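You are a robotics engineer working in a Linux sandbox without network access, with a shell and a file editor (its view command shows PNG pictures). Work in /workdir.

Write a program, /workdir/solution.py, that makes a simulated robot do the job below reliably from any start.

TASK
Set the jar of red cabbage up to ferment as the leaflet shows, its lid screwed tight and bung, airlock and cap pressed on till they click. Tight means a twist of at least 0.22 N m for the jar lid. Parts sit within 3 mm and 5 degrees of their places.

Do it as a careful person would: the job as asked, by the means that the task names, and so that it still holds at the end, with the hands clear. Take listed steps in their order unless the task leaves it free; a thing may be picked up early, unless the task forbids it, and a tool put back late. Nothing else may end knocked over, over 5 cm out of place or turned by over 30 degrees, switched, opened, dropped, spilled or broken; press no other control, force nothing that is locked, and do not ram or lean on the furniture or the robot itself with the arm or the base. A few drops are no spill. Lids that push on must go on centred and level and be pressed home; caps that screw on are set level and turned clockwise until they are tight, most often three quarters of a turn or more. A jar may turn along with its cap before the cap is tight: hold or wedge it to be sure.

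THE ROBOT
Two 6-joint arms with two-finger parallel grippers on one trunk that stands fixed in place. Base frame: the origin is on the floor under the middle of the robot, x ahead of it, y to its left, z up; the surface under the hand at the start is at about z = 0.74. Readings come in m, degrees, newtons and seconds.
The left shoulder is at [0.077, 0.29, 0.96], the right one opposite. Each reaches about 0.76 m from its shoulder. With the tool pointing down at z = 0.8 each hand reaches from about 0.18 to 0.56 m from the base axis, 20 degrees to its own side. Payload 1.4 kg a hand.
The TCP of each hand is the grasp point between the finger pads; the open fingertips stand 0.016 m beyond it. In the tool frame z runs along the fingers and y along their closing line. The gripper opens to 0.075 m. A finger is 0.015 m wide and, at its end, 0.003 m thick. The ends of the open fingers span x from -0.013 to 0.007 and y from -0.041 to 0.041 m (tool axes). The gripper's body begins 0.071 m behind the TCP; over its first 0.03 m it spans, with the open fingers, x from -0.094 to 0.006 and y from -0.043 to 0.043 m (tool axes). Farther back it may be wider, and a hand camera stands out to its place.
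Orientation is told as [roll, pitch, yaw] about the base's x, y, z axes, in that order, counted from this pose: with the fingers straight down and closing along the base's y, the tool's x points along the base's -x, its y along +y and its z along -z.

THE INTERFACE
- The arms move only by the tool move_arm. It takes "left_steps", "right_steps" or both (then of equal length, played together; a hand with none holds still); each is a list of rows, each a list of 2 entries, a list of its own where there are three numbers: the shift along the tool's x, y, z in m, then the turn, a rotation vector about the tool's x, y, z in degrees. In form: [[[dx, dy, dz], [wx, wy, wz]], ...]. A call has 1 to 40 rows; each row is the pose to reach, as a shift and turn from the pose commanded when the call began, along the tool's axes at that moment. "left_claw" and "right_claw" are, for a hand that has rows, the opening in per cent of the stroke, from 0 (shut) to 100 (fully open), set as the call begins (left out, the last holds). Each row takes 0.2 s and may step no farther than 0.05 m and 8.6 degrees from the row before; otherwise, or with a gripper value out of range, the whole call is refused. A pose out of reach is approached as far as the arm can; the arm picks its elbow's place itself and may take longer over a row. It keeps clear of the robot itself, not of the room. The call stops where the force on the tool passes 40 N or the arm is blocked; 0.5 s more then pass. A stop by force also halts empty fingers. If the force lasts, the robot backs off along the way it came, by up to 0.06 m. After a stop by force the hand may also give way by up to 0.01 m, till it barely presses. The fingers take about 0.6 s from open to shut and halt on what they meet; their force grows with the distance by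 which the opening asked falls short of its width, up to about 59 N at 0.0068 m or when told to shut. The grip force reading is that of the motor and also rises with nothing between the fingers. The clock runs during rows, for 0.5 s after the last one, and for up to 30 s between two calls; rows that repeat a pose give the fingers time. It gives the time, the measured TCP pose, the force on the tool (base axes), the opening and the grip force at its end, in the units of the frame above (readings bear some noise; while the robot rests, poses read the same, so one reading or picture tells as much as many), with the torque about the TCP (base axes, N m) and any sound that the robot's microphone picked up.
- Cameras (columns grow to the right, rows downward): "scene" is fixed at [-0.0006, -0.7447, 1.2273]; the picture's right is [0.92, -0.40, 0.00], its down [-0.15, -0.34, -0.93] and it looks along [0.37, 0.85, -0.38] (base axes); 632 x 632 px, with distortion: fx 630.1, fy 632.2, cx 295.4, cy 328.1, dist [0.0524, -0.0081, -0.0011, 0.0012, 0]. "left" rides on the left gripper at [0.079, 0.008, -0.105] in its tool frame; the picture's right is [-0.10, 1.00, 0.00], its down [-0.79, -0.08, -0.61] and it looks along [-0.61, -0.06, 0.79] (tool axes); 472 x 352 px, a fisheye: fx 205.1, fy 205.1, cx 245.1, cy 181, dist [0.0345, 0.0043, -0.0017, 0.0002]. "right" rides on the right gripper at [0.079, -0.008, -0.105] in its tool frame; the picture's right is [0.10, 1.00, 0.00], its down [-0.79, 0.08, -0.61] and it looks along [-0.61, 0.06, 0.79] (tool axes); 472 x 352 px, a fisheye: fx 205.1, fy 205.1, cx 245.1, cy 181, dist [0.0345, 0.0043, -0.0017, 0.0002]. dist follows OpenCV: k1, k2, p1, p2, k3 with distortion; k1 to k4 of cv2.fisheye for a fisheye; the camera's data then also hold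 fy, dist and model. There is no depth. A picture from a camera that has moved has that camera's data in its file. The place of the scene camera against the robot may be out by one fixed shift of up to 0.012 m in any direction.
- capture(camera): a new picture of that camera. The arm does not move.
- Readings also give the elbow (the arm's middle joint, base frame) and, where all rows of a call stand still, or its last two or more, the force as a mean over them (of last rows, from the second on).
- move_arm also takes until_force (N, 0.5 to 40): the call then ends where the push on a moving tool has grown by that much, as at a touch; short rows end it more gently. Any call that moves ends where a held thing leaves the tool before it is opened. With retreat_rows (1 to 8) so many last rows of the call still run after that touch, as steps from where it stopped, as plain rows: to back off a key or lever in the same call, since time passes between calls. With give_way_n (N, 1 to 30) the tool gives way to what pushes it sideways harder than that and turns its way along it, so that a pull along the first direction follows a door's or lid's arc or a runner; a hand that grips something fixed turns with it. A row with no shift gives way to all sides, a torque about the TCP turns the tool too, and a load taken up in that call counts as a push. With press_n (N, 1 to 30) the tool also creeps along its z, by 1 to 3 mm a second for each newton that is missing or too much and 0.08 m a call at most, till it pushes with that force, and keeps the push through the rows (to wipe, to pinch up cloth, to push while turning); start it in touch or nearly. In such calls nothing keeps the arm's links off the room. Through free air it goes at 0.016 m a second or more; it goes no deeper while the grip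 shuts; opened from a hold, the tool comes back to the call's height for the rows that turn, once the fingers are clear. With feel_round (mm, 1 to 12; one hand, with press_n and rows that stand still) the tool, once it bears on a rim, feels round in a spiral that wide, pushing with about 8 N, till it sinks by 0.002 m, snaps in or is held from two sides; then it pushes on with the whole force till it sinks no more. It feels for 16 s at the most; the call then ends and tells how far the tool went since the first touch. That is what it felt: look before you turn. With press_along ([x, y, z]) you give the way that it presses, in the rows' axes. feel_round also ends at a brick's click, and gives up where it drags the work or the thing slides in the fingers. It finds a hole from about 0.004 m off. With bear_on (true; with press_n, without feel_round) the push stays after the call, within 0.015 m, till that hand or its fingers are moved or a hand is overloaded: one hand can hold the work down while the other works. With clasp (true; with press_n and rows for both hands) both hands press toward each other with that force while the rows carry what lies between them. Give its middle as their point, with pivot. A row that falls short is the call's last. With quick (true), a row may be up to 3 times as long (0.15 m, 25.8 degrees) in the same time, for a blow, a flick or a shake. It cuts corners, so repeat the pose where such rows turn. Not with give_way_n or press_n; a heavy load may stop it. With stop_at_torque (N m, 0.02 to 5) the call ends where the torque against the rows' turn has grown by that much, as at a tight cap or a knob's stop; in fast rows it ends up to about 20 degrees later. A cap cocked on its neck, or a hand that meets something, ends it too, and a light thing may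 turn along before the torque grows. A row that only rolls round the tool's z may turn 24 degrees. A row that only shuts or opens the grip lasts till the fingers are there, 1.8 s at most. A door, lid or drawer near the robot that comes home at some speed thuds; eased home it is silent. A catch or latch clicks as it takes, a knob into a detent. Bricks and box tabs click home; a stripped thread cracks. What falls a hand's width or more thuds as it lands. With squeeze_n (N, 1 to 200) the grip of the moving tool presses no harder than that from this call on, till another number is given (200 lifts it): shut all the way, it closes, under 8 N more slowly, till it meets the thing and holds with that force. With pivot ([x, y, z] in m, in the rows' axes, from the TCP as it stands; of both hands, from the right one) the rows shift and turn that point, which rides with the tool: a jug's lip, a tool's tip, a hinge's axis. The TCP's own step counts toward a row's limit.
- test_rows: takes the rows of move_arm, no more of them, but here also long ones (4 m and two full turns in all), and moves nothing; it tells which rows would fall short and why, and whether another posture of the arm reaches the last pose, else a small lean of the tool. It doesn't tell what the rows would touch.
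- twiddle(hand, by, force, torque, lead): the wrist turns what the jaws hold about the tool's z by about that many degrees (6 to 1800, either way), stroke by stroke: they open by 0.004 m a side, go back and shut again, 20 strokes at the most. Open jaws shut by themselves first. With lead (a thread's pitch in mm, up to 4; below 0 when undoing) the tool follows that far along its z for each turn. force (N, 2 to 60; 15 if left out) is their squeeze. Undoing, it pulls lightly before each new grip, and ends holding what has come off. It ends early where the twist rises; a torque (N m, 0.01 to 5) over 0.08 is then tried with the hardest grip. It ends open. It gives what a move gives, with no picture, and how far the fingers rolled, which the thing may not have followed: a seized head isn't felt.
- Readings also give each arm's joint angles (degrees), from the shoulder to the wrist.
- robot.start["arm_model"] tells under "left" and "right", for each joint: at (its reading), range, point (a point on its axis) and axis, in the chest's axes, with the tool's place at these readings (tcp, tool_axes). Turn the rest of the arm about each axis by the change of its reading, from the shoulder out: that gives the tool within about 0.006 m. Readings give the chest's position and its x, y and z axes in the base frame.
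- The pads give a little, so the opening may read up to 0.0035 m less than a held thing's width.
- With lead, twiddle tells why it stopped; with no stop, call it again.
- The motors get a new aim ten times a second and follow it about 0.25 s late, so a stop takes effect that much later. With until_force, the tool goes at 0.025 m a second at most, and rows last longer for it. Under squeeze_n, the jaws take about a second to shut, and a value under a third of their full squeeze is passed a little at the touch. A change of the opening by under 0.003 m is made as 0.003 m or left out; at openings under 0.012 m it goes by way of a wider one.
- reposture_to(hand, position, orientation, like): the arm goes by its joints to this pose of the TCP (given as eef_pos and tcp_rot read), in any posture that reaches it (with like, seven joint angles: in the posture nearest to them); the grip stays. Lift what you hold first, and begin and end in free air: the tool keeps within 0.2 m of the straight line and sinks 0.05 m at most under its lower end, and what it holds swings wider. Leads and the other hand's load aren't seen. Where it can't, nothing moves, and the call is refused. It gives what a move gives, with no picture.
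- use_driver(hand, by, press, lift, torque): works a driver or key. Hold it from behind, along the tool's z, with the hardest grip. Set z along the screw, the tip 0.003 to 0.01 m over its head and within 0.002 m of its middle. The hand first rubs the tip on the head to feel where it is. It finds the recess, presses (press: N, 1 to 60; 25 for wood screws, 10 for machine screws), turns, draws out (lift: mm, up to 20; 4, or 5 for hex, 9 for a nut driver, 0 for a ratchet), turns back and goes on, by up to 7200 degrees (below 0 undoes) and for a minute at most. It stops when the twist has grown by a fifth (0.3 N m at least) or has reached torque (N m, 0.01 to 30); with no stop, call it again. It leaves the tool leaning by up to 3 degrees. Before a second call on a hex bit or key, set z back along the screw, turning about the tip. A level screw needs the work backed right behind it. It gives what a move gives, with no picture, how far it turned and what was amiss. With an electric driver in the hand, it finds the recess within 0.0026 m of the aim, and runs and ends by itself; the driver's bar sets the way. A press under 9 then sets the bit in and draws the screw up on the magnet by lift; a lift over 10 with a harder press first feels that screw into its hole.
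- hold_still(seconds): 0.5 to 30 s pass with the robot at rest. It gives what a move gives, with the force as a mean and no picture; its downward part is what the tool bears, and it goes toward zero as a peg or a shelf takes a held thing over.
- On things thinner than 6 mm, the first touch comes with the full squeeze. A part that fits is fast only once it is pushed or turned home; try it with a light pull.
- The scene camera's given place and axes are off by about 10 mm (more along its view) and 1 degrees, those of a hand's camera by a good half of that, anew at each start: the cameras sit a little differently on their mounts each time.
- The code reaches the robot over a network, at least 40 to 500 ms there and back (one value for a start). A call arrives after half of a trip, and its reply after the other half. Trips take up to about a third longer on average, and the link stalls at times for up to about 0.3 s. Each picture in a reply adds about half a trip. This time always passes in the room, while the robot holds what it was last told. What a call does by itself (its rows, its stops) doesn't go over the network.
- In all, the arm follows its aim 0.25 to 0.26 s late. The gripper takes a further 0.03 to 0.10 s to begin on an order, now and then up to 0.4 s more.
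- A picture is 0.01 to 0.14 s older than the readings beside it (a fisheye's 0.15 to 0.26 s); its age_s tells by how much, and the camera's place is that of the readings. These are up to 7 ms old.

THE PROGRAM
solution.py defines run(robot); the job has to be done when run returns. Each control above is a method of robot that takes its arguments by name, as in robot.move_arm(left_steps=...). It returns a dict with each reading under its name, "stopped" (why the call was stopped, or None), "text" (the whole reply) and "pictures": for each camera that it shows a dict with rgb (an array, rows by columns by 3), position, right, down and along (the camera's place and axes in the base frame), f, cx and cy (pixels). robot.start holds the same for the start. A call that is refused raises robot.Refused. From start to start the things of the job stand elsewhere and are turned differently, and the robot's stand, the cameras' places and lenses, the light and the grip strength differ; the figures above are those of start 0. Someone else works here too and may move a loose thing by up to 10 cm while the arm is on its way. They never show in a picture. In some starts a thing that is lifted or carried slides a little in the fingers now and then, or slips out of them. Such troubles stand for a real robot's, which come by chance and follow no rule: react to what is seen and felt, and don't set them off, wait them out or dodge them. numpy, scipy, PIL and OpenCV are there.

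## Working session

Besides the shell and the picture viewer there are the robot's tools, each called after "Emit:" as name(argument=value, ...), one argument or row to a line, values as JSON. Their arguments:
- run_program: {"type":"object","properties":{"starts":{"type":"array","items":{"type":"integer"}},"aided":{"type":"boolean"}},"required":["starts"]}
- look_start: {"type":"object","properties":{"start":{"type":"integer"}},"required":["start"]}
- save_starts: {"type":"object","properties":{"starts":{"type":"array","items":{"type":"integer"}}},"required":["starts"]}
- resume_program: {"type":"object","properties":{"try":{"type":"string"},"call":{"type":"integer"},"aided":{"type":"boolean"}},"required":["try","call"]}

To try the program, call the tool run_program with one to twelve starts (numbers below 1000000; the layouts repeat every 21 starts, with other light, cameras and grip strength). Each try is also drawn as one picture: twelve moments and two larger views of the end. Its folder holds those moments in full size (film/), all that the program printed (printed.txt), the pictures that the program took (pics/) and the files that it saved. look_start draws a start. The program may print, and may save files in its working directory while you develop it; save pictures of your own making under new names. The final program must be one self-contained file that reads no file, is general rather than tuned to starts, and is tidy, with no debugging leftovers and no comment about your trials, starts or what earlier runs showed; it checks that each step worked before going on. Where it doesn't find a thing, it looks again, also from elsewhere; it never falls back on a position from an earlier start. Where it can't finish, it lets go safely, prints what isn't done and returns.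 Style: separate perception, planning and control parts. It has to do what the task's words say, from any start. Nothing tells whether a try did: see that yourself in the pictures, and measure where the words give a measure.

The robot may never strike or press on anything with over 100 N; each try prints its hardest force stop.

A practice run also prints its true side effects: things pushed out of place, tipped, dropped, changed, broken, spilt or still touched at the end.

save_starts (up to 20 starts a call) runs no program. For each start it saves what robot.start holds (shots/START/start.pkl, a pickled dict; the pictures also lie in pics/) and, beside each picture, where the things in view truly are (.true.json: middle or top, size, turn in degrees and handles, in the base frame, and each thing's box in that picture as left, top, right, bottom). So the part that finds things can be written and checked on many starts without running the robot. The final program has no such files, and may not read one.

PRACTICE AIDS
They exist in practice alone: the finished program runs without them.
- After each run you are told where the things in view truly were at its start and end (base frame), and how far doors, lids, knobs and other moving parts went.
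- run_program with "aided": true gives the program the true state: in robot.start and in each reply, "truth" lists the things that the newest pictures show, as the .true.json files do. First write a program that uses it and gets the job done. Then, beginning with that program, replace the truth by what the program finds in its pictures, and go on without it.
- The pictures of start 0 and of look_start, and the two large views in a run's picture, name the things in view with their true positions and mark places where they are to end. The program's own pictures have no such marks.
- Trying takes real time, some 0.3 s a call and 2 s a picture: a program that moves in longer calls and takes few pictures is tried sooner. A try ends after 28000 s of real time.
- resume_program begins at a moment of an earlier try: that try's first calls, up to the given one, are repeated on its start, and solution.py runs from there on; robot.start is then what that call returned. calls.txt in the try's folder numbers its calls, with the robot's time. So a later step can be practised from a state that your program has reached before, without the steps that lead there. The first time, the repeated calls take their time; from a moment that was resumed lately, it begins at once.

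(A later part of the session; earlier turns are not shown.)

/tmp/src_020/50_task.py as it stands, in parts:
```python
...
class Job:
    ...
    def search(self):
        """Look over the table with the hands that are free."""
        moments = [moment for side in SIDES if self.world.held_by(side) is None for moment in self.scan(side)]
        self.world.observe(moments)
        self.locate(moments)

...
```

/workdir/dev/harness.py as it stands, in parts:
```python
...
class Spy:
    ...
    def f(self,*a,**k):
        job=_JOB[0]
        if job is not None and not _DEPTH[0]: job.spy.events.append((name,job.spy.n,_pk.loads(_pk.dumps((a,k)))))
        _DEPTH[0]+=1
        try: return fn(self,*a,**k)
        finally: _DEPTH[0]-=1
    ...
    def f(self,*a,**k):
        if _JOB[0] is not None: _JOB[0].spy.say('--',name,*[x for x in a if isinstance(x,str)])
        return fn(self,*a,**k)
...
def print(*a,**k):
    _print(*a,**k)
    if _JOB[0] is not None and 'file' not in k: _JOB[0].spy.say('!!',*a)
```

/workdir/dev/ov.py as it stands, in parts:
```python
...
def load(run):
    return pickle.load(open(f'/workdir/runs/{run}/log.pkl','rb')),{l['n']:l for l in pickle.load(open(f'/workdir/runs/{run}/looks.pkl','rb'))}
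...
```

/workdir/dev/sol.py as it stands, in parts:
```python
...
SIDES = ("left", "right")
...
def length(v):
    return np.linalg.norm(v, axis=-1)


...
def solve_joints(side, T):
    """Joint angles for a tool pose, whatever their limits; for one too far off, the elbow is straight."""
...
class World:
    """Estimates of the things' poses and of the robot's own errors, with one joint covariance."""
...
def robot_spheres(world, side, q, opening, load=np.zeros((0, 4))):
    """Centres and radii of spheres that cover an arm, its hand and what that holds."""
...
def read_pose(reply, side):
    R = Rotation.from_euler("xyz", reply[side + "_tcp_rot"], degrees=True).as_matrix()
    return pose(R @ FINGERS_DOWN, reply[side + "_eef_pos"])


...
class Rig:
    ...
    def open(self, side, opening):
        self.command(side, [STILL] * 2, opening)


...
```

View /workdir/runs/052_start2414/film.png

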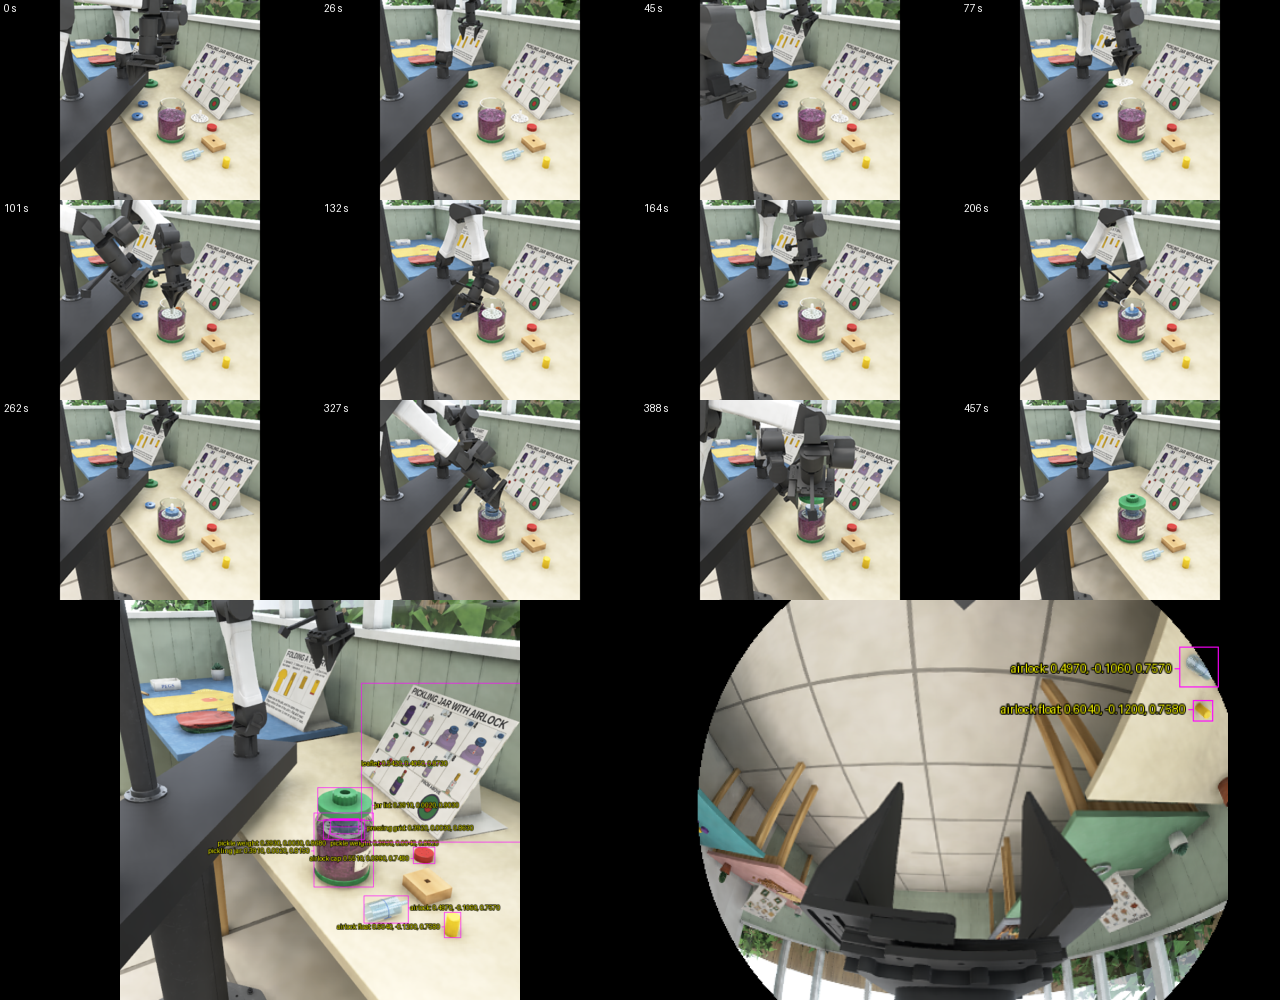

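```bash
cd /workdir && python3 - <<'E'
import pickle,numpy as np
L=pickle.load(open('runs/052_start2414/log.pkl','rb'))
for n in (292,293,295,338):
    name,kw,r=L[n]
    print(n,name,r['text'][:900].replace('\n',' | '));print()
E
grep -l "didn't get where" runs/0[3-5]*/printed.txt | head -20
```

```text
292 move_arm t: 408.6 | left_eef_pos: [0.3946, 0.0094, 0.9426] | left_tcp_rot: [-4.7, 39.0, -153.2] | left_force: [0.4, -0.3, -0.3] | left_ft_torque: [0.03, 0.02, -0.03] | left_grip_width: 0.0515 | left_grasp_force: 0.1 | left_joint angles: [59.2, 37.8, 0.0, 77.7, 67.5, 129.1, -91.2] | left_elbow: [0.153, 0.144, 1.169] | left hand out of reach, approached as far as the arm can: row 4 (row 4: the arm would meet the other arm; short by 0.01 m and 0.0 degrees) | right_eef_pos: [0.418, -0.1671, 0.9693] | right_tcp_rot: [-2.6, -35.9, 100.3] | right_force: [-0.3, 0.7, 0.5] | right_ft_torque: [-0.01, 0.01, 0.01] | right_grip_width: 0.075 | right_grasp_force: 0.0 | right_joint angles: [11.1, 20.3, 0.0, 84.4, 71.6, 54.2, -87.2] | right_elbow: [0.169, -0.2789, 1.208] | left joints allow a turn about the tool's z of: [20.0, 0.0] | chest position: [0.0, 0.0002, 0.96] | chest axes: [[1.0, 0.0, 0.0], [0.0, 1.0, 0.0], [0.0, 0.0, 1.0]]

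293 move_arm t: 409.5 | left_eef_pos: [0.3946, 0.0093, 0.9427] | left_tcp_rot: [-4.7, 39.0, -153.2] | left_force: [-0.2, -1.5, -0.4] | left_ft_torque: [0.01, -0.01, 0.04] | left_grip_width: 0.0515 | left_grasp_force: 0.0 | left_joint angles: [59.2, 37.8, 0.0, 77.6, 67.5, 129.1, -91.2] | left_elbow: [0.153, 0.144, 1.169] | left hand out of reach, approached as far as the arm can: row 1 (row 1: the arm would meet the other arm; short by 0.029 m and 7.0 degrees) | right_eef_pos: [0.418, -0.1671, 0.9693] | right_tcp_rot: [-2.6, -35.9, 100.3] | right_force: [-0.4, 0.0, 0.6] | right_ft_torque: [-0.02, 0.02, -0.03] | right_grip_width: 0.075 | right_grasp_force: 0.0 | right_joint angles: [11.1, 20.3, 0.0, 84.4, 71.6, 54.2, -87.2] | right_elbow: [0.169, -0.2789, 1.208] | left joints allow a turn about the tool's z of: [20.0, 0.0] | chest position: [0.0, 0.0002, 0.96] | chest axes: [[1.0, 0.0, 0.0], [0.0, 1.0, 0.0], [0.0, 0.0, 1.0]]

295 move_arm t: 411.5 | left_eef_pos: [0.3946, 0.0093, 0.9428] | left_tcp_rot: [-4.7, 39.0, -153.1] | left_force: [0.4, -0.5, -0.5] | left_ft_torque: [0.0, -0.03, 0.0] | left_grip_width: 0.0515 | left_grasp_force: 0.0 | left_joint angles: [59.2, 37.8, 0.0, 77.6, 67.5, 129.1, -91.2] | left_elbow: [0.153, 0.144, 1.169] | left hand out of reach, approached as far as the arm can: row 1 (row 1: the arm would meet the other arm; short by 0.01 m and 0.0 degrees) | right_eef_pos: [0.418, -0.1671, 0.9693] | right_tcp_rot: [-2.6, -35.9, 100.3] | right_force: [0.5, 0.5, -0.4] | right_ft_torque: [-0.03, -0.01, 0.03] | right_grip_width: 0.075 | right_grasp_force: 0.0 | right_joint angles: [11.1, 20.3, 0.0, 84.4, 71.6, 54.2, -87.2] | right_elbow: [0.169, -0.2789, 1.208] | left joints allow a turn about the tool's z of: [20.0, 0.0] | chest position: [0.0, 0.0002, 0.96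] | chest axes: [[1.0, 0.0, 0.0], [0.0, 1.0, 0.0], [0.0, 0.0, 1.0]]

338 move_arm t: 457.3 | left_eef_pos: [0.2245, 0.4972, 1.0629] | left_tcp_rot: [0.2, -15.2, 50.1] | left_force: [0.7, 0.8, 1.8] | left_mean force: [0.85, 0.85, 0.74] | left_ft_torque: [0.02, 0.0, 0.01] | left_grip_width: 0.0515 | left_grasp_force: 0.1 | left_joint angles: [-50.0, -4.8, 0.0, 89.3, 80.3, 90.3, 0.1] | left_elbow: [0.059, 0.2982, 1.223] | right_eef_pos: [0.2247, -0.4977, 1.0594] | right_tcp_rot: [0.3, -15.2, -49.5] | right_force: [1.3, -0.9, 0.4] | right_mean force: [0.52, -0.6, 0.44] | right_ft_torque: [0.03, -0.01, -0.02] | right_grip_width: 0.075 | right_grasp_force: 0.1 | right_joint angles: [-50.4, -4.9, 0.0, 90.2, 79.5, 89.5, -0.8] | right_elbow: [0.058, -0.298, 1.223] | left joints allow a turn about the tool's z of: [120.0, -120.0] | chest position: [0.0, 0.0002, 0.96] | chest axes: [[1.0, 0.0, 0.0], [0.0, 1.0, 0.0], [0.0, 0.0, 1.0]]

runs/036_start84/printed.txt
runs/040_start86/printed.txt
runs/041_start650/printed.txt
runs/052_start2414/printed.txt
```

```bash
cd /workdir && cat > dev/t_meet.py <<'E'
import pickle,glob,sys,re,numpy as np
sys.path.insert(0,'/workdir/dev')
from sol import *
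from multiprocessing import Pool
W=World()
def gap(r):
    q={s:solve_joints(s,read_pose(r,s)) for s in SIDES}
    (a,ra),(b,rb)=(robot_spheres(W,s,q[s],r[s+'_grip_width']) for s in SIDES)
    d=length(a[:,None]-b)-ra[:,None]-rb
    i,j=np.unravel_index(d.argmin(),d.shape)
    return d.min(),i,j
def one(f):
    try:L=pickle.load(open(f,'rb'))
    except Exception: return []
    out=[]
    for n,(name,kw,r) in enumerate(L):
        if name!='move_arm':continue
        t=r.get('text','')
        m=re.search(r'\(row \d+: ([^;)]*)',t)
        if np.linalg.norm(np.array(r['left_eef_pos'])-r['right_eef_pos'])<0.35 or m:
            g,i,j=gap(r);out.append((f.split('/')[1],n,m.group(1) if m else '',g,i,j,[r[s+'_eef_pos'] for s in SIDES],[r[s+'_tcp_rot'] for s in SIDES],[r[s+'_grip_width'] for s in SIDES]))
    return out
if __name__=='__main__':
    fs=sorted(glob.glob('runs/0[345]*/log.pkl'))
    with Pool(4) as p: R=sum(p.map(one,fs),[])
    pickle.dump(R,open('/tmp/meet.pkl','wb'))
    from collections import Counter
    print(len(fs),Counter(r[2] for r in R))
    seen=set()
    for r in R:
        if 'other arm' in r[2] and r[0] not in seen: seen.add(r[0]);print(r[:3],'%.1f'%(r[3]*1000),r[4:6])
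    best={}
    for r in R:
        if not r[2] and (r[0] not in best or r[3]<best[r[0]][3]): best[r[0]]=r
    for r in sorted(best.values(),key=lambda r:r[3])[:15]: print(r[:3],'%.1f'%(r[3]*1000),r[4:6])
    print(np.percentile([r[3]*1000 for r in best.values()],[0,10,25,50,75,100]))
E
nproc; time python3 dev/t_meet.py
```

```text
2
122 Counter({'': 19889, 'the arm would meet the other arm': 26, "the arm would meet the robot's body": 13, 'joint 4 at its end (1 is at the shoulder': 7})
('035_start76', 484, 'the arm would meet the other arm') -0.9 (np.int64(37), np.int64(63))
('036_start84', 619, 'the arm would meet the other arm') -1.5 (np.int64(63), np.int64(4))
('052_start2414', 292, 'the arm would meet the other arm') 5.6 (np.int64(63), np.int64(18))
('036_start84', 877, '') -4.7 (np.int64(63), np.int64(10))
('049_start1952', 190, '') -3.4 (np.int64(63), np.int64(18))
('035_start76', 514, '') -2.5 (np.int64(37), np.int64(63))
('052_start2414', 268, '') 0.5 (np.int64(63), np.int64(18))
('041_start650', 181, '') 5.4 (np.int64(63), np.int64(13))
('044_start984', 602, '') 10.1 (np.int64(63), np.int64(14))
('045_start1424', 363, '') 14.6 (np.int64(57), np.int64(63))
('034_start60', 399, '') 15.3 (np.int64(63), np.int64(14))
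('036_start104', 167, '') 15.9 (np.int64(63), np.int64(18))
('044_start962', 358, '') 16.5 (np.int64(58), np.int64(63))
('036_start101', 287, '') 17.5 (np.int64(58), np.int64(63))
('045_start1446', 404, '') 19.9 (np.int64(63), np.int64(14))
('045_start1380', 426, '') 21.3 (np.int64(63), np.int64(6))
('041_start584', 423, '') 22.1 (np.int64(63), np.int64(13))
('044_start1006', 422, '') 22.4 (np.int64(63), np.int64(14))
[ -4.74725453  21.13779111  46.95398653  63.19711126  70.87785651
 169.21758727]
real	0m18.199s
user	0m24.892s
sys	0m3.674s
```

```bash
cd /workdir && ls runs/051_start2414/pics | grep png | tail -34 | tr '\n' ' '; cat dev/offs.py; cat dev/relook.py | head -40; cat src/20_vision.py | sed -n 1,260p
```

```text
449_left.png 450_right.png 467_left.png 468_right.png 471_right.png 473_right.png 477_right.png 479_right.png 482_left.png 483_right.png 492_left.png 493_right.png 495_left.png 496_right.png 498_left.png 499_right.png 502_left.png 503_right.png 506_left.png 507_right.png 510_left.png 512_left.png 516_left.png 518_left.png 522_left.png 523_right.png 527_left.png 528_right.png 530_left.png 531_right.png 533_left.png 534_right.png 547_left.png 548_right.png import sys,glob,re,pickle,os,numpy as np
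np.set_printoptions(precision=1,suppress=True,linewidth=200,sign=' ')
def vec(s): return np.array([float(x) for x in s.split()])
rows=[]
for d in sorted(sum((glob.glob(f'/workdir/runs/{p}_*') for p in sys.argv[1:]),[])):
    if not os.path.exists(d+'/trace.txt'): continue
    L=open(d+'/trace.txt').read().split('\n');held=None;chk=None;side=None
    for l in L:
        m=re.search(r'held float true\[(.*?)\] tilt(\d+) est\[(.*?)\] tilt(\S+)',l)
        if m: held=(vec(m[1]),int(m[2]),vec(m[3]),float(m[4]))
        m=re.search(r'check float true\[(.*?)\] tilt(\d+) est\[(.*?)\]',l)
        if m: chk=(vec(m[1]),int(m[2]),vec(m[3]))
        m=re.search(r'grasp float (\w+)',l)
        if m: side=m[1]
    if not chk: continue
    c=d+'/end.pkl'
    if not os.path.exists(c):
        log=pickle.load(open(d+'/log.pkl','rb'))
        pickle.dump([(n,kw,{k:v for k,v in r.items() if k not in('pictures','text','arm_model')}) for n,kw,r in log],open(c,'wb'))
    log=pickle.load(open(c,'rb'));end=None
    for n,kw,r in log:
        t={x['name']:x for x in r.get('truth',[])}
        if 'airlock float' in t and 'pickling jar' in t: end=(np.array(t['airlock float']['centre'])-t['pickling jar']['centre'])[:2]*1000
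    print(d[14:].ljust(14),side[0],'held',held[0],held[1],'est',held[2],held[3],'| landed',chk[0][:2],chk[1],'est',chk[2][:2],'| end',end,'  r %.1f'%np.hypot(*end))
    rows.append(np.r_[held[0][:2],held[2][:2],chk[0][:2],chk[2][:2],end])
R=np.array(rows);rms=lambda a:np.sqrt((a**2).sum(1).mean())
print('n',len(R),'held',rms(R[:,:2]),'held est',rms(R[:,2:4]),'held err',rms(R[:,2:4]-R[:,:2]),'landed',rms(R[:,4:6]),'fall',rms(R[:,4:6]-R[:,:2]),'check err',rms(R[:,6:8]-R[:,4:6]),'end',rms(R[:,8:]),'later',rms(R[:,8:]-R[:,4:6]))
import sys
sys.path.insert(0,'/workdir/dev')
from ov import *
from t_survey import NM
def true_of(log,n,w,q,name):
    k=w.things[name].kind;m=middle_of(k,w.pose_of(name,q));c=[x for x in log[n][2].get('truth',[]) if NM.get(x['name'])==k]
    return min(c,key=lambda x:np.linalg.norm(np.array(x['centre'])-m)) if c else None
if __name__=='__main__':
    run,name,sc,crop=sys.argv[1],sys.argv[2],int(sys.argv[3]),list(map(int,sys.argv[4].split(',')));log,looks=load(run);ims=[]
    for n in map(int,sys.argv[5:]):
        w,m=moment(log,looks[n],'before');w.observe([m]);T=w.pose_of(name,m.q);t=true_of(log,n,w,m.q,name);j=true_of(log,n,w,m.q,'jar')
        print(n,{k[0][0]+k[2]:tuple(map(int,v)) for k,v in m.counts.items() if k[1]==name},'est',(middle_of(w.things[name].kind,T)-w.things['jar'].pose[:3,3])*1000,'tilt %.1f'%(angle_between(T[:3,2],UP)/DEG),'true',t and j and ((np.array(t['centre'])-np.r_[j['centre'][:2],.74])*1000,t['tilt']))
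        for c,v in m.views.items():
            im=canvas(v,sc);Tc=inverse(v.pose)@T
            for k in w.things[name].looks: dots(im,outline(v,SHAPES[k],Tc)[1],sc,(0,255,255))
            for k,e in m.seen.get((c,name),[]): dots(im,e.pixels,sc,(0,0,255));print('   ',c,k,'misfit med %.2f mad %.2f'%(np.median(edge_misfit(v,e,Tc)),np.median(np.abs(edge_misfit(v,e,Tc)))))
            p=v.project(middle_of(w.things[name].kind,T)).astype(int);x0,y0=np.clip(p[0]-crop[0]//2,0,472-crop[0]),np.clip(p[1]-crop[1]//2,0,352-crop[1])
            im=im[y0*sc:(y0+crop[1])*sc,x0*sc:(x0+crop[0])*sc].copy();cv2.putText(im,f'{n} {c}',(4,14),0,0.5,(0,255,255),1);ims.append(im)
    cv2.imwrite('/workdir/pics/m.png',np.hstack(ims))
# =============================================================================
# Perception: pictures, outlines and the map
# =============================================================================

# Hue (degrees), its tolerance and the range of saturation, with the table's colour taken as white.
COLOURS = {
    "jar": (182, 30, 0.12, 9), "cabbage": (-42, 38, 0.08, 9), "grid": (-100, 28, 0.03, 0.125),
    "weight": (-110, 13, 0.19, 9), "lid": (182, 25, 0.17, 9), "bung": (53, 10, 0.38, 9),
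    "airlock": (-120, 28, 0.07, 0.45), "float": (80, 12, 0.28, 9), "cap": (26, 14, 0.33, 9),
    "stand": (62, 14, 0.11, 0.33), "paper": (-100, 40, 0.03, 0.13), "sunk float": (112, 32, 0.04, 0.25),
}
TABLE_COLOUR = np.array([200.0, 190.0, 165.0])
OPAQUE = ("grid", "weight", "lid", "bung", "float", "cap")

Edges = namedtuple("Edges", "points pixels normals")


class View:
    """One picture of a hand's camera with its fisheye lens, split into colour channels."""

    def __init__(self, picture):
        self.rgb = picture["rgb"]
        self.focal = np.array([picture["f"], picture["fy"]])
        self.centre = np.array([picture["cx"], picture["cy"]])
        self.lens = np.r_[picture["dist"][3::-1], 1]
        axes = np.array([picture["right"], picture["down"], picture["along"]]).T
        self.given_pose = pose(Rotation.from_matrix(axes).as_matrix(), picture["position"])
        self.pose = self.given_pose

    def balance(self, white):
        colour = (self.rgb / white).astype(np.float32)
        r, g, b = np.moveaxis(colour, 2, 0)
        warm, yellow = (r - g) / 2, (r + g - 2 * b) * 0.2887
        self.linear = colour ** 2.2
        self.light = (r + g + b) / 3
        self.saturation = np.hypot(warm, yellow) / (self.light + 0.02)
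        self.hue = np.degrees(np.arctan2(yellow, warm))
        self.robot = (self.light < 0.33) & (self.saturation < 0.2)
        self.hand = cv2.dilate(cv2.erode(self.robot.astype(np.uint8), np.ones((3, 3))), np.ones((7, 7))) > 0
        self.table = (self.saturation < 0.04) & (self.light > 0.55)
        self.masks = {}

    def table_colour(self, earlier):
        """Median colour of the bright pixels where the table should be, tinted like its earlier colours; or None."""
        x, y = np.meshgrid(np.arange(0.25, 0.65, 0.01), np.arange(-0.4, 0.5, 0.01))
        pixels = self.project(np.c_[x.ravel(), y.ravel(), np.full(x.size, TABLE_Z)])
        colours = self.sample(self.rgb, pixels).astype(float)
        colours = colours[colours.min(1) > 75]
        if earlier or len(colours):
            colours = colours[angle_between(colours, np.median(unit(np.array(earlier or colours)), 0)) < 3.5 * DEG]
        if len(colours) < 60:
            return None
        light = colours.sum(1)
        return np.median(colours[light > 0.7 * np.percentile(light, 85)], 0)

    def mask(self, kind):
        if kind not in self.masks:
            hue, tolerance, low, high = COLOURS[kind]
            darkest = 0.7 if kind in ("grid", "paper") else 0.15
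            self.masks[kind] = ((np.abs((self.hue - hue + 180) % 360 - 180) < tolerance)
                                & (self.saturation > low) & (self.saturation < high)
                                & (self.light > darkest))
        return self.masks[kind]

    def pixels_of(self, X):
        """Pixels of points given in the camera's axes."""
        aside = np.hypot(X[..., 0], X[..., 1]) + 1e-12
        angle = np.arctan2(aside, X[..., 2])
        scale = angle * np.polyval(self.lens, angle * angle) / aside
        return X[..., :2] * scale[..., None] * self.focal + self.centre

    def rays_of(self, pixels):
        """Unit rays in the camera's axes."""
        pixels = np.asarray(pixels, float)
        flat = (pixels - self.centre) / self.focal
        for _ in range(6):
            angle = length(flat)[..., None]
            rays = np.concatenate([unit(flat) * np.sin(angle), np.cos(angle)], -1)
            flat = flat + 0.9 * (pixels - self.pixels_of(rays)) / self.focal
        return rays

    def project(self, points):
        return self.pixels_of(carry(inverse(self.pose), points))

    def on_plane(self, pixels, z):
        rays = self.rays_of(pixels) @ self.pose[:3, :3].T
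        reach = (z - self.pose[2, 3]) / np.minimum(rays[..., 2:], -1e-3)
        return self.pose[:3, 3] + rays * reach

    @staticmethod
    def sample(image, pixels):
        """Interpolated values of an image; zero outside it."""
        if image.dtype == bool:
            image = image.astype(np.float32)
        flat = np.clip(pixels.reshape(-1, 2), -9, 9999).astype(np.float32)
        padded = np.resize(flat, (-(-max(len(flat), 1) // 256), 256, 2))
        values = cv2.remap(image, padded, None, cv2.INTER_LINEAR)
        values = values.reshape(-1, *image.shape[2:])[:len(flat)]
        return values.reshape(*pixels.shape[:-1], *image.shape[2:])


def ray_depths(shape, origin, rays):
    """Distance along each ray to a stack of cylinders, in the stack's axes; infinite for a miss."""
    depth = np.full(len(rays), np.inf)
    a = rays[:, 0] ** 2 + rays[:, 1] ** 2 + 1e-12
    b = rays[:, :2] @ origin[:2]
    rise = np.where(np.abs(rays[:, 2]) < 1e-9, 1e-9, rays[:, 2])
    for radius, bottom, top in shape:
        gap = b * b - a * (origin[:2] @ origin[:2] - radius ** 2)
        root = np.sqrt(np.maximum(gap, 0))
        ends = np.sort([(bottom - origin[2]) / rise, (top - origin[2]) / rise], 0)
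        enter, leave = np.maximum((-b - root) / a, ends[0]), np.minimum((root - b) / a, ends[1])
        depth = np.minimum(depth, np.where((gap > 0) & (leave > np.maximum(enter, 0)), enter, np.inf))
    return depth


def rim_points(radius, z, count):
    a = np.arange(count) * 2 * np.pi / count
    points = np.c_[radius * np.cos(a), radius * np.sin(a), np.full(count, z)]
    return points, np.c_[-np.sin(a), np.cos(a), np.zeros(count)]


def outline(view, shape, T):
    """Points on the silhouette of a shape at pose T in the camera: own axes, pixels, outward normals."""
    eye = inverse(T)[:3, 3]
    distance, aside = np.linalg.norm(eye), np.hypot(eye[0], eye[1])
    density = view.focal[0] / distance / 1.5
    parts = []
    for radius, bottom, top in shape:
        count = int(np.clip(2 * np.pi * radius * density, 12, 140))
        parts += [rim_points(radius, z, count) for z in (bottom, top)]
        if aside > radius:
            count = int(np.clip((top - bottom) * density * aside / distance, 1, 40))
            heights = bottom + (top - bottom) * (np.arange(count) + 0.5) / count
            for a in np.arctan2(eye[1], eye[0]) + np.array([-1, 1]) * np.arccos(radius / aside):
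                points = np.outer(heights, UP) + radius * np.array([np.cos(a), np.sin(a), 0])
                parts.append((points, np.tile(UP, (count, 1))))
    points, tangents = (np.vstack(column) for column in zip(*parts))
    pixels = view.pixels_of(carry(T, points))
    normals = unit(view.pixels_of(carry(T, points + 1e-4 * tangents)) - pixels) @ [[0, -1], [1, 0]]
    beside = view.rays_of(np.vstack([pixels + 0.3 * normals, pixels - 0.3 * normals])) @ T[:3, :3]
    ahead, behind = np.isfinite(ray_depths(shape, eye, beside)).reshape(2, -1)
    normals[ahead] *= -1
    keep = ahead != behind
    return points[keep], pixels[keep], normals[keep]


def search_lines(pixels, normals, reach):
    offsets = np.arange(-reach - 3, reach + 3.01, 0.5)
    return offsets, pixels[:, None] + normals[:, None] * offsets[:, None]


def slopes_of(profiles):
    slopes = np.zeros_like(profiles)
    slopes[:, 2:-2] = profiles[:, 4:] + profiles[:, 3:-1] - profiles[:, 1:-3] - profiles[:, :-4]
    return slopes


def between(inside, outside):
    """The places on each search line that have an inside shortly before and an outside shortly after them."""
    return np.pad(inside[:, :-12] & outside[:, 12:] & outside[:, 10:-2], ((0, 0), (6, 6)))


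def peaks_of(slopes):
    return np.pad((slopes[:, 1:-1] >= slopes[:, 2:]) & (slopes[:, 1:-1] >= slopes[:, :-2]), ((0, 0), (1, 1)))


def best_edges(points, pixels, normals, offsets, slopes, merits):
    """The best peak of slope on each search line that has one; merits weigh the places."""
    scores = slopes * merits * peaks_of(slopes) * (1 - 0.5 * np.abs(offsets) / offsets[-1])
    best, near = scores.argmax(1).clip(3, len(offsets) - 4), np.arange(-3, 4)
    peak = np.take_along_axis(slopes, best[:, None] + near, 1)
    peak = np.maximum(peak - 0.6 * peak[:, 3:4], 0)
    offset, found = offsets[best] + 0.5 * (peak @ near) / (peak.sum(1) + 1e-9), scores.max(1) > 0
    return Edges(points[found], (pixels + normals * offset[:, None])[found], normals[found])


def edge_profiles(view, kind, lines, colours):
    """Along each line of pixels, a value that rises where a thing ends, and which pixels are the thing's."""
    if kind == "airlock":
        warmth = np.log((colours[..., 0] + 0.01) / (colours[..., 2] + 0.01))
        step = warmth - np.median(warmth[:, -4:], 1, keepdims=True)
        return 0.4 * np.clip(step, -0.45, 0.1), (step < -0.2) & (warmth < -0.25)
    if kind == "cabbage":
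        red, blue = (np.log((colours[..., channel] + 0.01) / (colours[..., 1] + 0.01)) for channel in (0, 2))
        return -0.3 * np.tanh((red - 0.2) / 0.1), (red > 0.2) & (blue > -0.05)
    own = view.sample(view.mask(kind), lines) > 0.5
    if kind == "sunk float":
        return 0.4 * np.log((colours[..., 2] + 0.01) / (colours[..., 1] + 0.01)), own
    if kind == "grid" or not own.any():
        return -0.6 * colours[..., 2], own
    deep = own[:, :-4] & own[:, 4:]
    tint = unit(np.median(unit(colours[:, :-4][deep] if deep.any() else colours[own]), 0))
    return np.linalg.norm(colours - (colours @ tint)[..., None] * tint, axis=2), own


class EdgeSearch:
    """Search lines across the silhouette of a thing expected at pose T in the camera; screens may hide some.

    counts tells how many lines are in sight, and on how many the thing's own colour ends.
    By contrast, an opaque thing is also measured where a sheen or a like background hides its colour.
    """

    def __init__(self, view, kind, T, reach, screens=(), by_contrast=False):
        points, pixels, normals = outline(view, SHAPES[kind], T)
        shown = (view.sample(view.light, pixels + 3 * normals) > 0.05) & (view.sample(view.hand, pixels) < 0.5)
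        distances = length(carry(T, points))
        for shape, other, behind in screens:
            rays = view.rays_of(pixels[shown] + normals[shown]) @ other[:3, :3]
            shown[shown] = ray_depths(shape, inverse(other)[:3, 3], rays) > distances[shown] + behind
        self.expected = Edges(points[shown], pixels[shown], normals[shown])
        self.offsets, lines = search_lines(pixels[shown], normals[shown], reach)
        colours = view.sample(view.linear, lines)
        profiles, own = edge_profiles(view, kind, lines, colours)
        free = (view.sample(view.robot, lines) < 0.3) & (view.sample(view.light, lines) > 0.1)
        self.slopes, ends = slopes_of(profiles), between(own, free & ~own)
        self.merits = ends & (self.slopes > 0.08)
        self.strengths = 1.0 * self.merits
        self.counts = (shown.sum(), (self.merits & peaks_of(self.slopes)).any(1).sum())
        if by_contrast and kind in OPAQUE:
            self.slopes = length(slopes_of(colours))
            contrasts = between(free, free) * self.slopes / (length(colours) + 0.02)
            self.merits = (contrasts > 0.2) * (1 + ends)
            self.strengths = np.minimum(contrasts / 0.6, 1) * (0.8 + 0.2 * ends)

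    def edges(self):
        return best_edges(*self.expected, self.offsets, self.slopes, self.merits)

    def support(self, moves):
        """The share of the outline that lies on an edge for each row of moves along the search lines."""
        peaks = self.strengths * peaks_of(self.slopes)
        nearness = np.exp(-(self.offsets - self.offsets[:, None]) ** 2 / 2)
        marks = (peaks[:, None] * nearness).max(2)
        columns = np.round(2 * (moves - self.offsets[0])).astype(int).clip(0, len(self.offsets) - 1)
        return marks[np.arange(len(marks)), columns].sum(1) / max(len(marks), 1)


def edge_slopes(view, edges, T):
    """How far each edge moves along its normal for a nudge of the pose T, in the camera's axes."""
    X = carry(T, edges.points)
    moved = view.pixels_of(X[None] + 1e-6 * np.eye(3)[:, None]) - view.pixels_of(X)
    gradient = (moved * edges.normals).sum(2).T / 1e-6
    return np.c_[gradient, np.cross(X - T[:3, 3], gradient)]


def edge_misfit(view, edges, T):
    return ((view.pixels_of(carry(T, edges.points)) - edges.pixels) * edges.normals).sum(1)


def edge_information(view, edges, T, tolerance, slack=0.15, give=0.0):
    """Normal equations of the edges for a nudge of the pose T, in the camera's axes.

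    The outline as a whole may be shifted by about slack pixels, and swollen, tapered or stretched by give more.
    """
    misfit, slopes = edge_misfit(view, edges, T), edge_slopes(view, edges, T)
    heights = edges.points[:, 2] - edges.points[:, 2].mean()
    J = np.c_[slopes, edges.normals, np.ones(len(misfit)), heights / (heights.std() + 2 * MM),
              np.abs(slopes[:, :3] @ T[:3, 2]) / length(slopes[:, :3])]
    weights = 1 / (1 + (misfit / tolerance) ** 2) ** 2 / max(tolerance, 0.6) ** 2
    H, g = J.T * weights @ J, J.T * weights @ misfit
```

```bash
cd /workdir && python3 - <<'E'
import cv2,numpy as np
d='runs/051_start2414/pics/'
ims=[]
for n in '498_left 499_right 502_left 503_right 506_left 507_right'.split():
    im=cv2.imread(d+n+'.png')[70:250,160:340]
    im=cv2.resize(im,None,fx=2.8,fy=2.8,interpolation=cv2.INTER_CUBIC);cv2.putText(im,n,(4,16),0,0.55,(0,255,255),2); ims.append(im)
cv2.imwrite('/tmp/a.png',np.vstack([np.hstack(ims[0::2]),np.hstack(ims[1::2])]))
E
python3 dev/offs.py 044 045 046 049 050 052 | cut -c1-170; cat dev/ov.py
```

```text
044_start1006  l held [  1.  -1. 243.] 4 est [  1.3  -0.8 243.5] 0.1 | landed [-1.  1.] 0 est [-0.5  0.7] | end [-1.  1.]   r 1.4
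044_start1050  l held [   0.    0.  240.] 0 est [  0.9  -0.7 240.3] 0.3 | landed [ 0. -1.] 0 est [ 0.9 -0.8] | end [ 2.  0.]   r 2.0
044_start1072  r held [   1.    0.  237.] 0 est [   1.1    0.4  238.3] 0.1 | landed [ 2.  3.] 0 est [ 2.1  2.6] | end [ 2.  3.]   r 3.6
044_start1094  l held [ -1.  -1. 240.] 1 est [  0.1  -0.8 242.1] 0.1 | landed [ 0. -1.] 0 est [-0.  -0.5] | end [ 0. -1.]   r 1.0
044_start1116  l held [  1.  -1. 241.] 2 est [  0.9  -0.7 243.6] 0.2 | landed [ 2. -1.] 0 est [ 1.6 -1.3] | end [ 2. -1.]   r 2.2
044_start1138  r held [   0.    0.  238.] 1 est [   0.6    0.3  240.3] 0.2 | landed [ 1.  0.] 0 est [ 0.7  0.2] | end [ 0.  1.]   r 1.0
044_start1160  l held [   0.    0.  240.] 1 est [   1.2    0.   240.5] 0.0 | landed [-2.  0.] 0 est [-0.9  0.4] | end [-2.  0.]   r 2.0
044_start1182  r held [   0.    0.  240.] 2 est [  0.7  -0.  240.7] 0.1 | landed [ 0.  0.] 0 est [ 0.2  0.2] | end [ 0.  0.]   r 0.0
044_start1204  l held [   1.    0.  240.] 0 est [   0.8    0.4  241.4] 0.4 | landed [ 1.  0.] 0 est [ 0.6  0.5] | end [ 1.  0.]   r 1.0
044_start1336  l held [   0.    0.  246.] 3 est [   1.     0.   247.1] 0.5 | landed [-1.  1.] 0 est [-0.4  0.8] | end [-1.  1.]   r 1.4
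044_start962   l held [   0.    0.  241.] 1 est [   1.3    0.1  241.3] 0.2 | landed [ 1.  0.] 0 est [ 1.2 -0.1] | end [ 1.  0.]   r 1.0
044_start984   l held [   0.    0.  242.] 0 est [  1.7  -0.2 243.1] 0.2 | landed [ 0.  0.] 0 est [ 1.3 -0.2] | end [ 0.  0.]   r 0.0
045_start1226  r held [   0.    0.  243.] 0 est [   0.5    0.1  244.2] 0.4 | landed [ 0.  1.] 0 est [ 0.7  0.1] | end [ 0.  1.]   r 1.0
045_start1248  l held [  0.  -1. 242.] 1 est [ -0.1  -0.2 242.8] 0.7 | landed [ 0. -1.] 0 est [-0.2  0.3] | end [ 0.  0.]   r 0.0
045_start1270  r held [   0.    1.  242.] 1 est [   0.6    0.5  243.9] 0.2 | landed [ 0.  1.] 0 est [ 0.4  0.6] | end [ 0.  1.]   r 1.0
045_start1292  l held [   1.    0.  239.] 1 est [  0.8  -0.1 239.9] 0.1 | landed [ 1.  0.] 0 est [ 0.5 -0.1] | end [ 1. -1.]   r 1.4
045_start1314  l held [  0.  -1. 244.] 3 est [  0.6  -0.5 244.8] 0.6 | landed [-2. -1.] 0 est [-0.5  0.3] | end [-2.  0.]   r 2.0
045_start1358  l held [  0.  -1. 239.] 2 est [  0.3  -0.7 239.6] 0.5 | landed [-2.  0.] 0 est [-1.5 -0. ] | end [-2.  0.]   r 2.0
045_start1380  l held [  0.  -1. 242.] 1 est [  0.   -0.4 242.5] 0.5 | landed [-1. -2.] 0 est [-0.2 -1.4] | end [-1. -2.]   r 2.2
045_start1402  l held [   0.    0.  243.] 2 est [   1.     0.2  244.1] 0.1 | landed [ 0.  1.] 0 est [ 0.   0.8] | end [-1.  1.]   r 1.4
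045_start1424  l held [   0.    1.  242.] 0 est [   1.3    0.7  243.2] 0.0 | landed [ 0.  0.] 0 est [ 1.1  0.3] | end [ 0.  0.]   r 0.0
045_start1446  l held [   0.    0.  244.] 0 est [   0.8    0.4  245.5] 0.3 | landed [ 0.  0.] 0 est [ 1.   0.1] | end [ 0.  0.]   r 0.0
045_start1468  l held [   1.    0.  241.] 1 est [  1.2  -0.2 241.8] 0.2 | landed [ 2. -1.] 0 est [ 1.9 -0.4] | end [ 2. -1.]   r 2.2
045_start1490  r held [   1.    0.  243.] 1 est [  1.1  -0.4 243.5] 0.2 | landed [ 1.  1.] 0 est [ 2.   0.2] | end [ 1.  1.]   r 1.4
046_start1512  l held [   0.    0.  242.] 1 est [   1.1    0.1  243.7] 0.2 | landed [ 0.  0.] 0 est [ 0.9 -0.1] | end [ 0.  0.]   r 0.0
046_start1534  l held [   0.    0.  243.] 0 est [  0.7  -0.3 244.5] 0.2 | landed [ 1. -1.] 0 est [ 1.9 -0.3] | end [ 1. -1.]   r 1.4
046_start1556  l held [   0.    0.  245.] 1 est [   0.5    0.1  246. ] 0.2 | landed [ 1. -2.] 0 est [ 1.  -1.4] | end [ 2. -2.]   r 2.8
046_start1578  l held [   0.    0.  245.] 1 est [  0.9  -0.2 247.5] 0.2 | landed [ 0.  0.] 0 est [ 0.6 -0.5] | end [ 0.  0.]   r 0.0
046_start1600  r held [   1.    1.  240.] 0 est [   1.5    0.4  242.3] 0.4 | landed [ 1.  1.] 0 est [ 1.4  0.4] | end [ 1.  1.]   r 1.4
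046_start1622  l held [  0.  -1. 242.] 2 est [  0.6  -0.6 242.5] 0.4 | landed [ 0. -1.] 0 est [ 0.1  0.1] | end [ 0. -1.]   r 1.0
046_start1644  r held [   0.    0.  242.] 1 est [  1.   -0.1 242.7] 0.3 | landed [ 0.  0.] 0 est [ 0.5 -0.3] | end [ 0.  0.]   r 0.0
046_start1688  r held [   1.    0.  242.] 0 est [  1.1  -0.3 243.6] 0.1 | landed [ 2. -1.] 0 est [ 1.9 -0.1] | end [ 2. -1.]   r 2.2
046_start1710  l held [  1.  -1. 243.] 0 est [  0.7  -0.2 243.6] 0.4 | landed [ 1. -1.] 0 est [ 0.7  0.1] | end [ 1. -1.]   r 1.4
046_start1732  r held [   0.    0.  240.] 0 est [   1.1    0.8  241.3] 0.2 | landed [ 0.  0.] 0 est [ 0.8  0.8] | end [ 0.  1.]   r 1.0
046_start1754  l held [  0.  -1. 244.] 0 est [   1.     0.5  244.8] 0.2 | landed [ 0. -1.] 0 est [ 0.9  0.6] | end [ 0. -1.]   r 1.0
049_start1776  l held [  0.  -1. 245.] 1 est [  1.   -0.6 246.2] 0.3 | landed [ 0. -1.] 0 est [ 0.7 -0.1] | end [ 0. -1.]   r 1.0
049_start1798  l held [   1.    0.  253.] 0 est [  1.3  -0.3 242.4] 0.0 | landed [ 1.  0.] 0 est [ 1.2 -0. ] | end [ 1.  0.]   r 1.0
049_start1820  l held [  0.  -1. 242.] 2 est [  0.7  -0.4 243. ] 0.2 | landed [ 0. -1.] 0 est [ 0.  -0.3] | end [-1. -1.]   r 1.4
049_start1842  l held [  0.  -1. 242.] 1 est [ -0.1  -0.4 243.3] 0.1 | landed [ 1. -1.] 0 est [ 0.4 -0.6] | end [ 1. -1.]   r 1.4
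049_start1864  l held [   1.    0.  241.] 2 est [  1.3  -0.  242.4] 0.2 | landed [-1.  1.] 0 est [-0.3  1.2] | end [-1.  1.]   r 1.4
049_start1886  l held [ -1.   0. 244.] 1 est [   0.5    0.5  244. ] 0.1 | landed [ 0. -1.] 0 est [ 0.3 -0.3] | end [-1. -1.]   r 1.4
049_start1908  l held [ -1.   0. 241.] 1 est [   0.6    0.1  242.5] 0.1 | landed [-1. -1.] 0 est [ 0.7 -0. ] | end [ 0. -1.]   r 1.0
049_start1930  l held [   0.    0.  246.] 0 est [  0.9  -0.4 245.6] 0.0 | landed [ 0.  0.] 0 est [ 0.1 -0.3] | end [ 0.  0.]   r 0.0
049_start1952  r held [   0.    0.  241.] 0 est [   0.4    0.4  241.2] 0.5 | landed [-1.  0.] 0 est [-0.4 -0.2] | end [-1.  0.]   r 1.0
049_start1974  l held [ -1.   0. 244.] 0 est [  1.   -0.9 245. ] 0.4 | landed [-1.  0.] 0 est [ 0.8 -0.6] | end [-1.  0.]   r 1.0
049_start1996  l held [   0.    0.  241.] 1 est [  0.6  -0.2 242.6] 0.3 | landed [-1.  0.] 0 est [-0.2  0.2] | end [-1.  0.]   r 1.0
049_start2018  l held [   0.    0.  245.] 0 est [  0.7  -0.1 246.2] 0.0 | landed [ 0.  0.] 0 est [ 1.2 -0. ] | end [-1.  0.]   r 1.0
050_start2040  l held [   0.    0.  238.] 0 est [   1.2    0.1  239.2] 0.2 | landed [ 0.  0.] 0 est [ 1.1  0.2] | end [ 0.  0.]   r 0.0
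050_start2062  r held [   0.    1.  240.] 0 est [   0.1    0.5  242.2] 0.2 | landed [-1.  1.] 0 est [-0.2  0.7] | end [-1.  1.]   r 1.4
050_start2084  l held [  0.  -1. 246.] 0 est [  0.8  -0.8 247. ] 0.2 | landed [ 0. -1.] 0 est [ 0.5 -0.3] | end [ 0. -1.]   r 1.0
050_start2106  r held [   0.    0.  241.] 1 est [   1.1    0.4  242.6] 0.1 | landed [ 0.  0.] 0 est [ 0.8  0.2] | end [ 0.  0.]   r 0.0
050_start2128  l held [   1.    0.  243.] 0 est [   1.4    0.2  243.1] 0.3 | landed [ 1. -1.] 0 est [ 1.6 -0.2] | end [ 1. -1.]   r 1.4
050_start2150  r held [   0.    0.  244.] 1 est [   0.3    0.3  244.5] 0.1 | landed [ 0.  0.] 0 est [ 0.4  0.4] | end [ 0.  0.]   r 0.0
050_start2172  l held [  0.  -1. 242.] 3 est [ -0.2  -0.5 241.7] 0.5 | landed [-2. -1.] 0 est [-1.  0.] | end [-2. -1.]   r 2.2
050_start2194  r held [   0.    0.  240.] 1 est [   1.7    0.4  242.5] 0.1 | landed [ 0.  0.] 0 est [ 1.2  0.7] | end [ 0.  0.]   r 0.0
050_start2216  l held [  0.  -1. 242.] 0 est [   0.7    0.3  242.6] 0.2 | landed [ 1. -1.] 0 est [ 1.4 -0.4] | end [ 1. -1.]   r 1.4
050_start2238  l held [   0.    0.  243.] 1 est [  1.4  -0.2 244.7] 0.3 | landed [ 0.  0.] 0 est [ 1.4  0.1] | end [ 0.  0.]   r 0.0
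050_start2260  l held [   0.    0.  246.] 2 est [   1.1    0.2  247.6] 0.3 | landed [-1.  1.] 0 est [ 0.1  1.2] | end [-1.  1.]   r 1.4
050_start2282  l held [   0.    1.  240.] 1 est [   0.4    0.9  240.4] 0.3 | landed [-2.  1.] 0 est [-0.9  1.1] | end [-2.  1.]   r 2.2
052_start2326  l held [ -1.  -1. 241.] 1 est [  0.   -0.6 242. ] 0.2 | landed [-2. -1.] 0 est [-0.5 -0.5] | end [-2. -1.]   r 2.2
n 60 held 0.816496580927726 held est 1.0254267404354152 held err 0.9805610638812863 landed 1.3662601021279464 fall 1.1547005383792515 check err 1.0067273712381122 end 1.4
import sys,pickle
sys.path.insert(0,'/workdir/dev')
from sol import *
np.set_printoptions(precision=2,suppress=True,linewidth=190)
def world_from(d):
    w=World();w.__dict__.update(pickle.loads(pickle.dumps(d)));th=w.things;w.things={}
    for n,x in th.items():
        t=Thing(x['kind'],x['pose']);t.__dict__.update(x);w.things[n]=t
    return w
def load(run):
    return pickle.load(open(f'/workdir/runs/{run}/log.pkl','rb')),{l['n']:l for l in pickle.load(open(f'/workdir/runs/{run}/looks.pkl','rb'))}
def moment(log,l,when='after'):
    w=world_from(l[when]);views={}
    for k,c in enumerate(l['cams'][::-1]):
        v=View(log[l['n']-k][2]['pictures'][c]);v.balance(l['white'][c]);views[c]=v
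    m=Moment(l['q'],views);w.aim_views(m);return w,m
def canvas(v,sc): return cv2.resize(v.rgb[...,::-1],None,fx=sc,fy=sc,interpolation=cv2.INTER_CUBIC)
def dots(im,px,sc,col):
    for p in px:
        p=((p+0.5)*sc-0.5)
        if 0<=p[0]<im.shape[1]-1 and 0<=p[1]<im.shape[0]-1: im[int(round(p[1])),int(round(p[0]))]=col
if __name__=='__main__':
    run,sc,crop,cols=sys.argv[1],int(sys.argv[2]),list(map(int,sys.argv[3].split(','))),int(sys.argv[4]);log,looks=load(run);ims=[]
    for n in sys.argv[5:]:
        w,m=moment(log,looks[int(n)])
        for c,v in m.views.items():
            im=canvas(v,sc)
            for name,t in w.things.items():
                T=inverse(v.pose)@w.pose_of(name,m.q)
                for k in w.things[name].looks:
                    dots(im,outline(v,SHAPES[k],T)[1],sc,(0,255,255))
                if name=='jar':
                    for r,z in((0.043,.15),(0.048,.15)): dots(im,v.pixels_of(carry(T,rim_points(r,z,90)[0])),sc,(0,0,255))
            im=im[crop[1]*sc:crop[3]*sc,crop[0]*sc:crop[2]*sc].copy();cv2.putText(im,f'{n} {c}',(4,14),0,0.5,(0,255,255),1);ims.append(im)
    while len(ims)%cols: ims.append(ims[0]*0)
    cv2.imwrite('/workdir/pics/m.png',np.vstack([np.hstack(ims[i:i+cols]) for i in range(0,len(ims),cols)]))
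```

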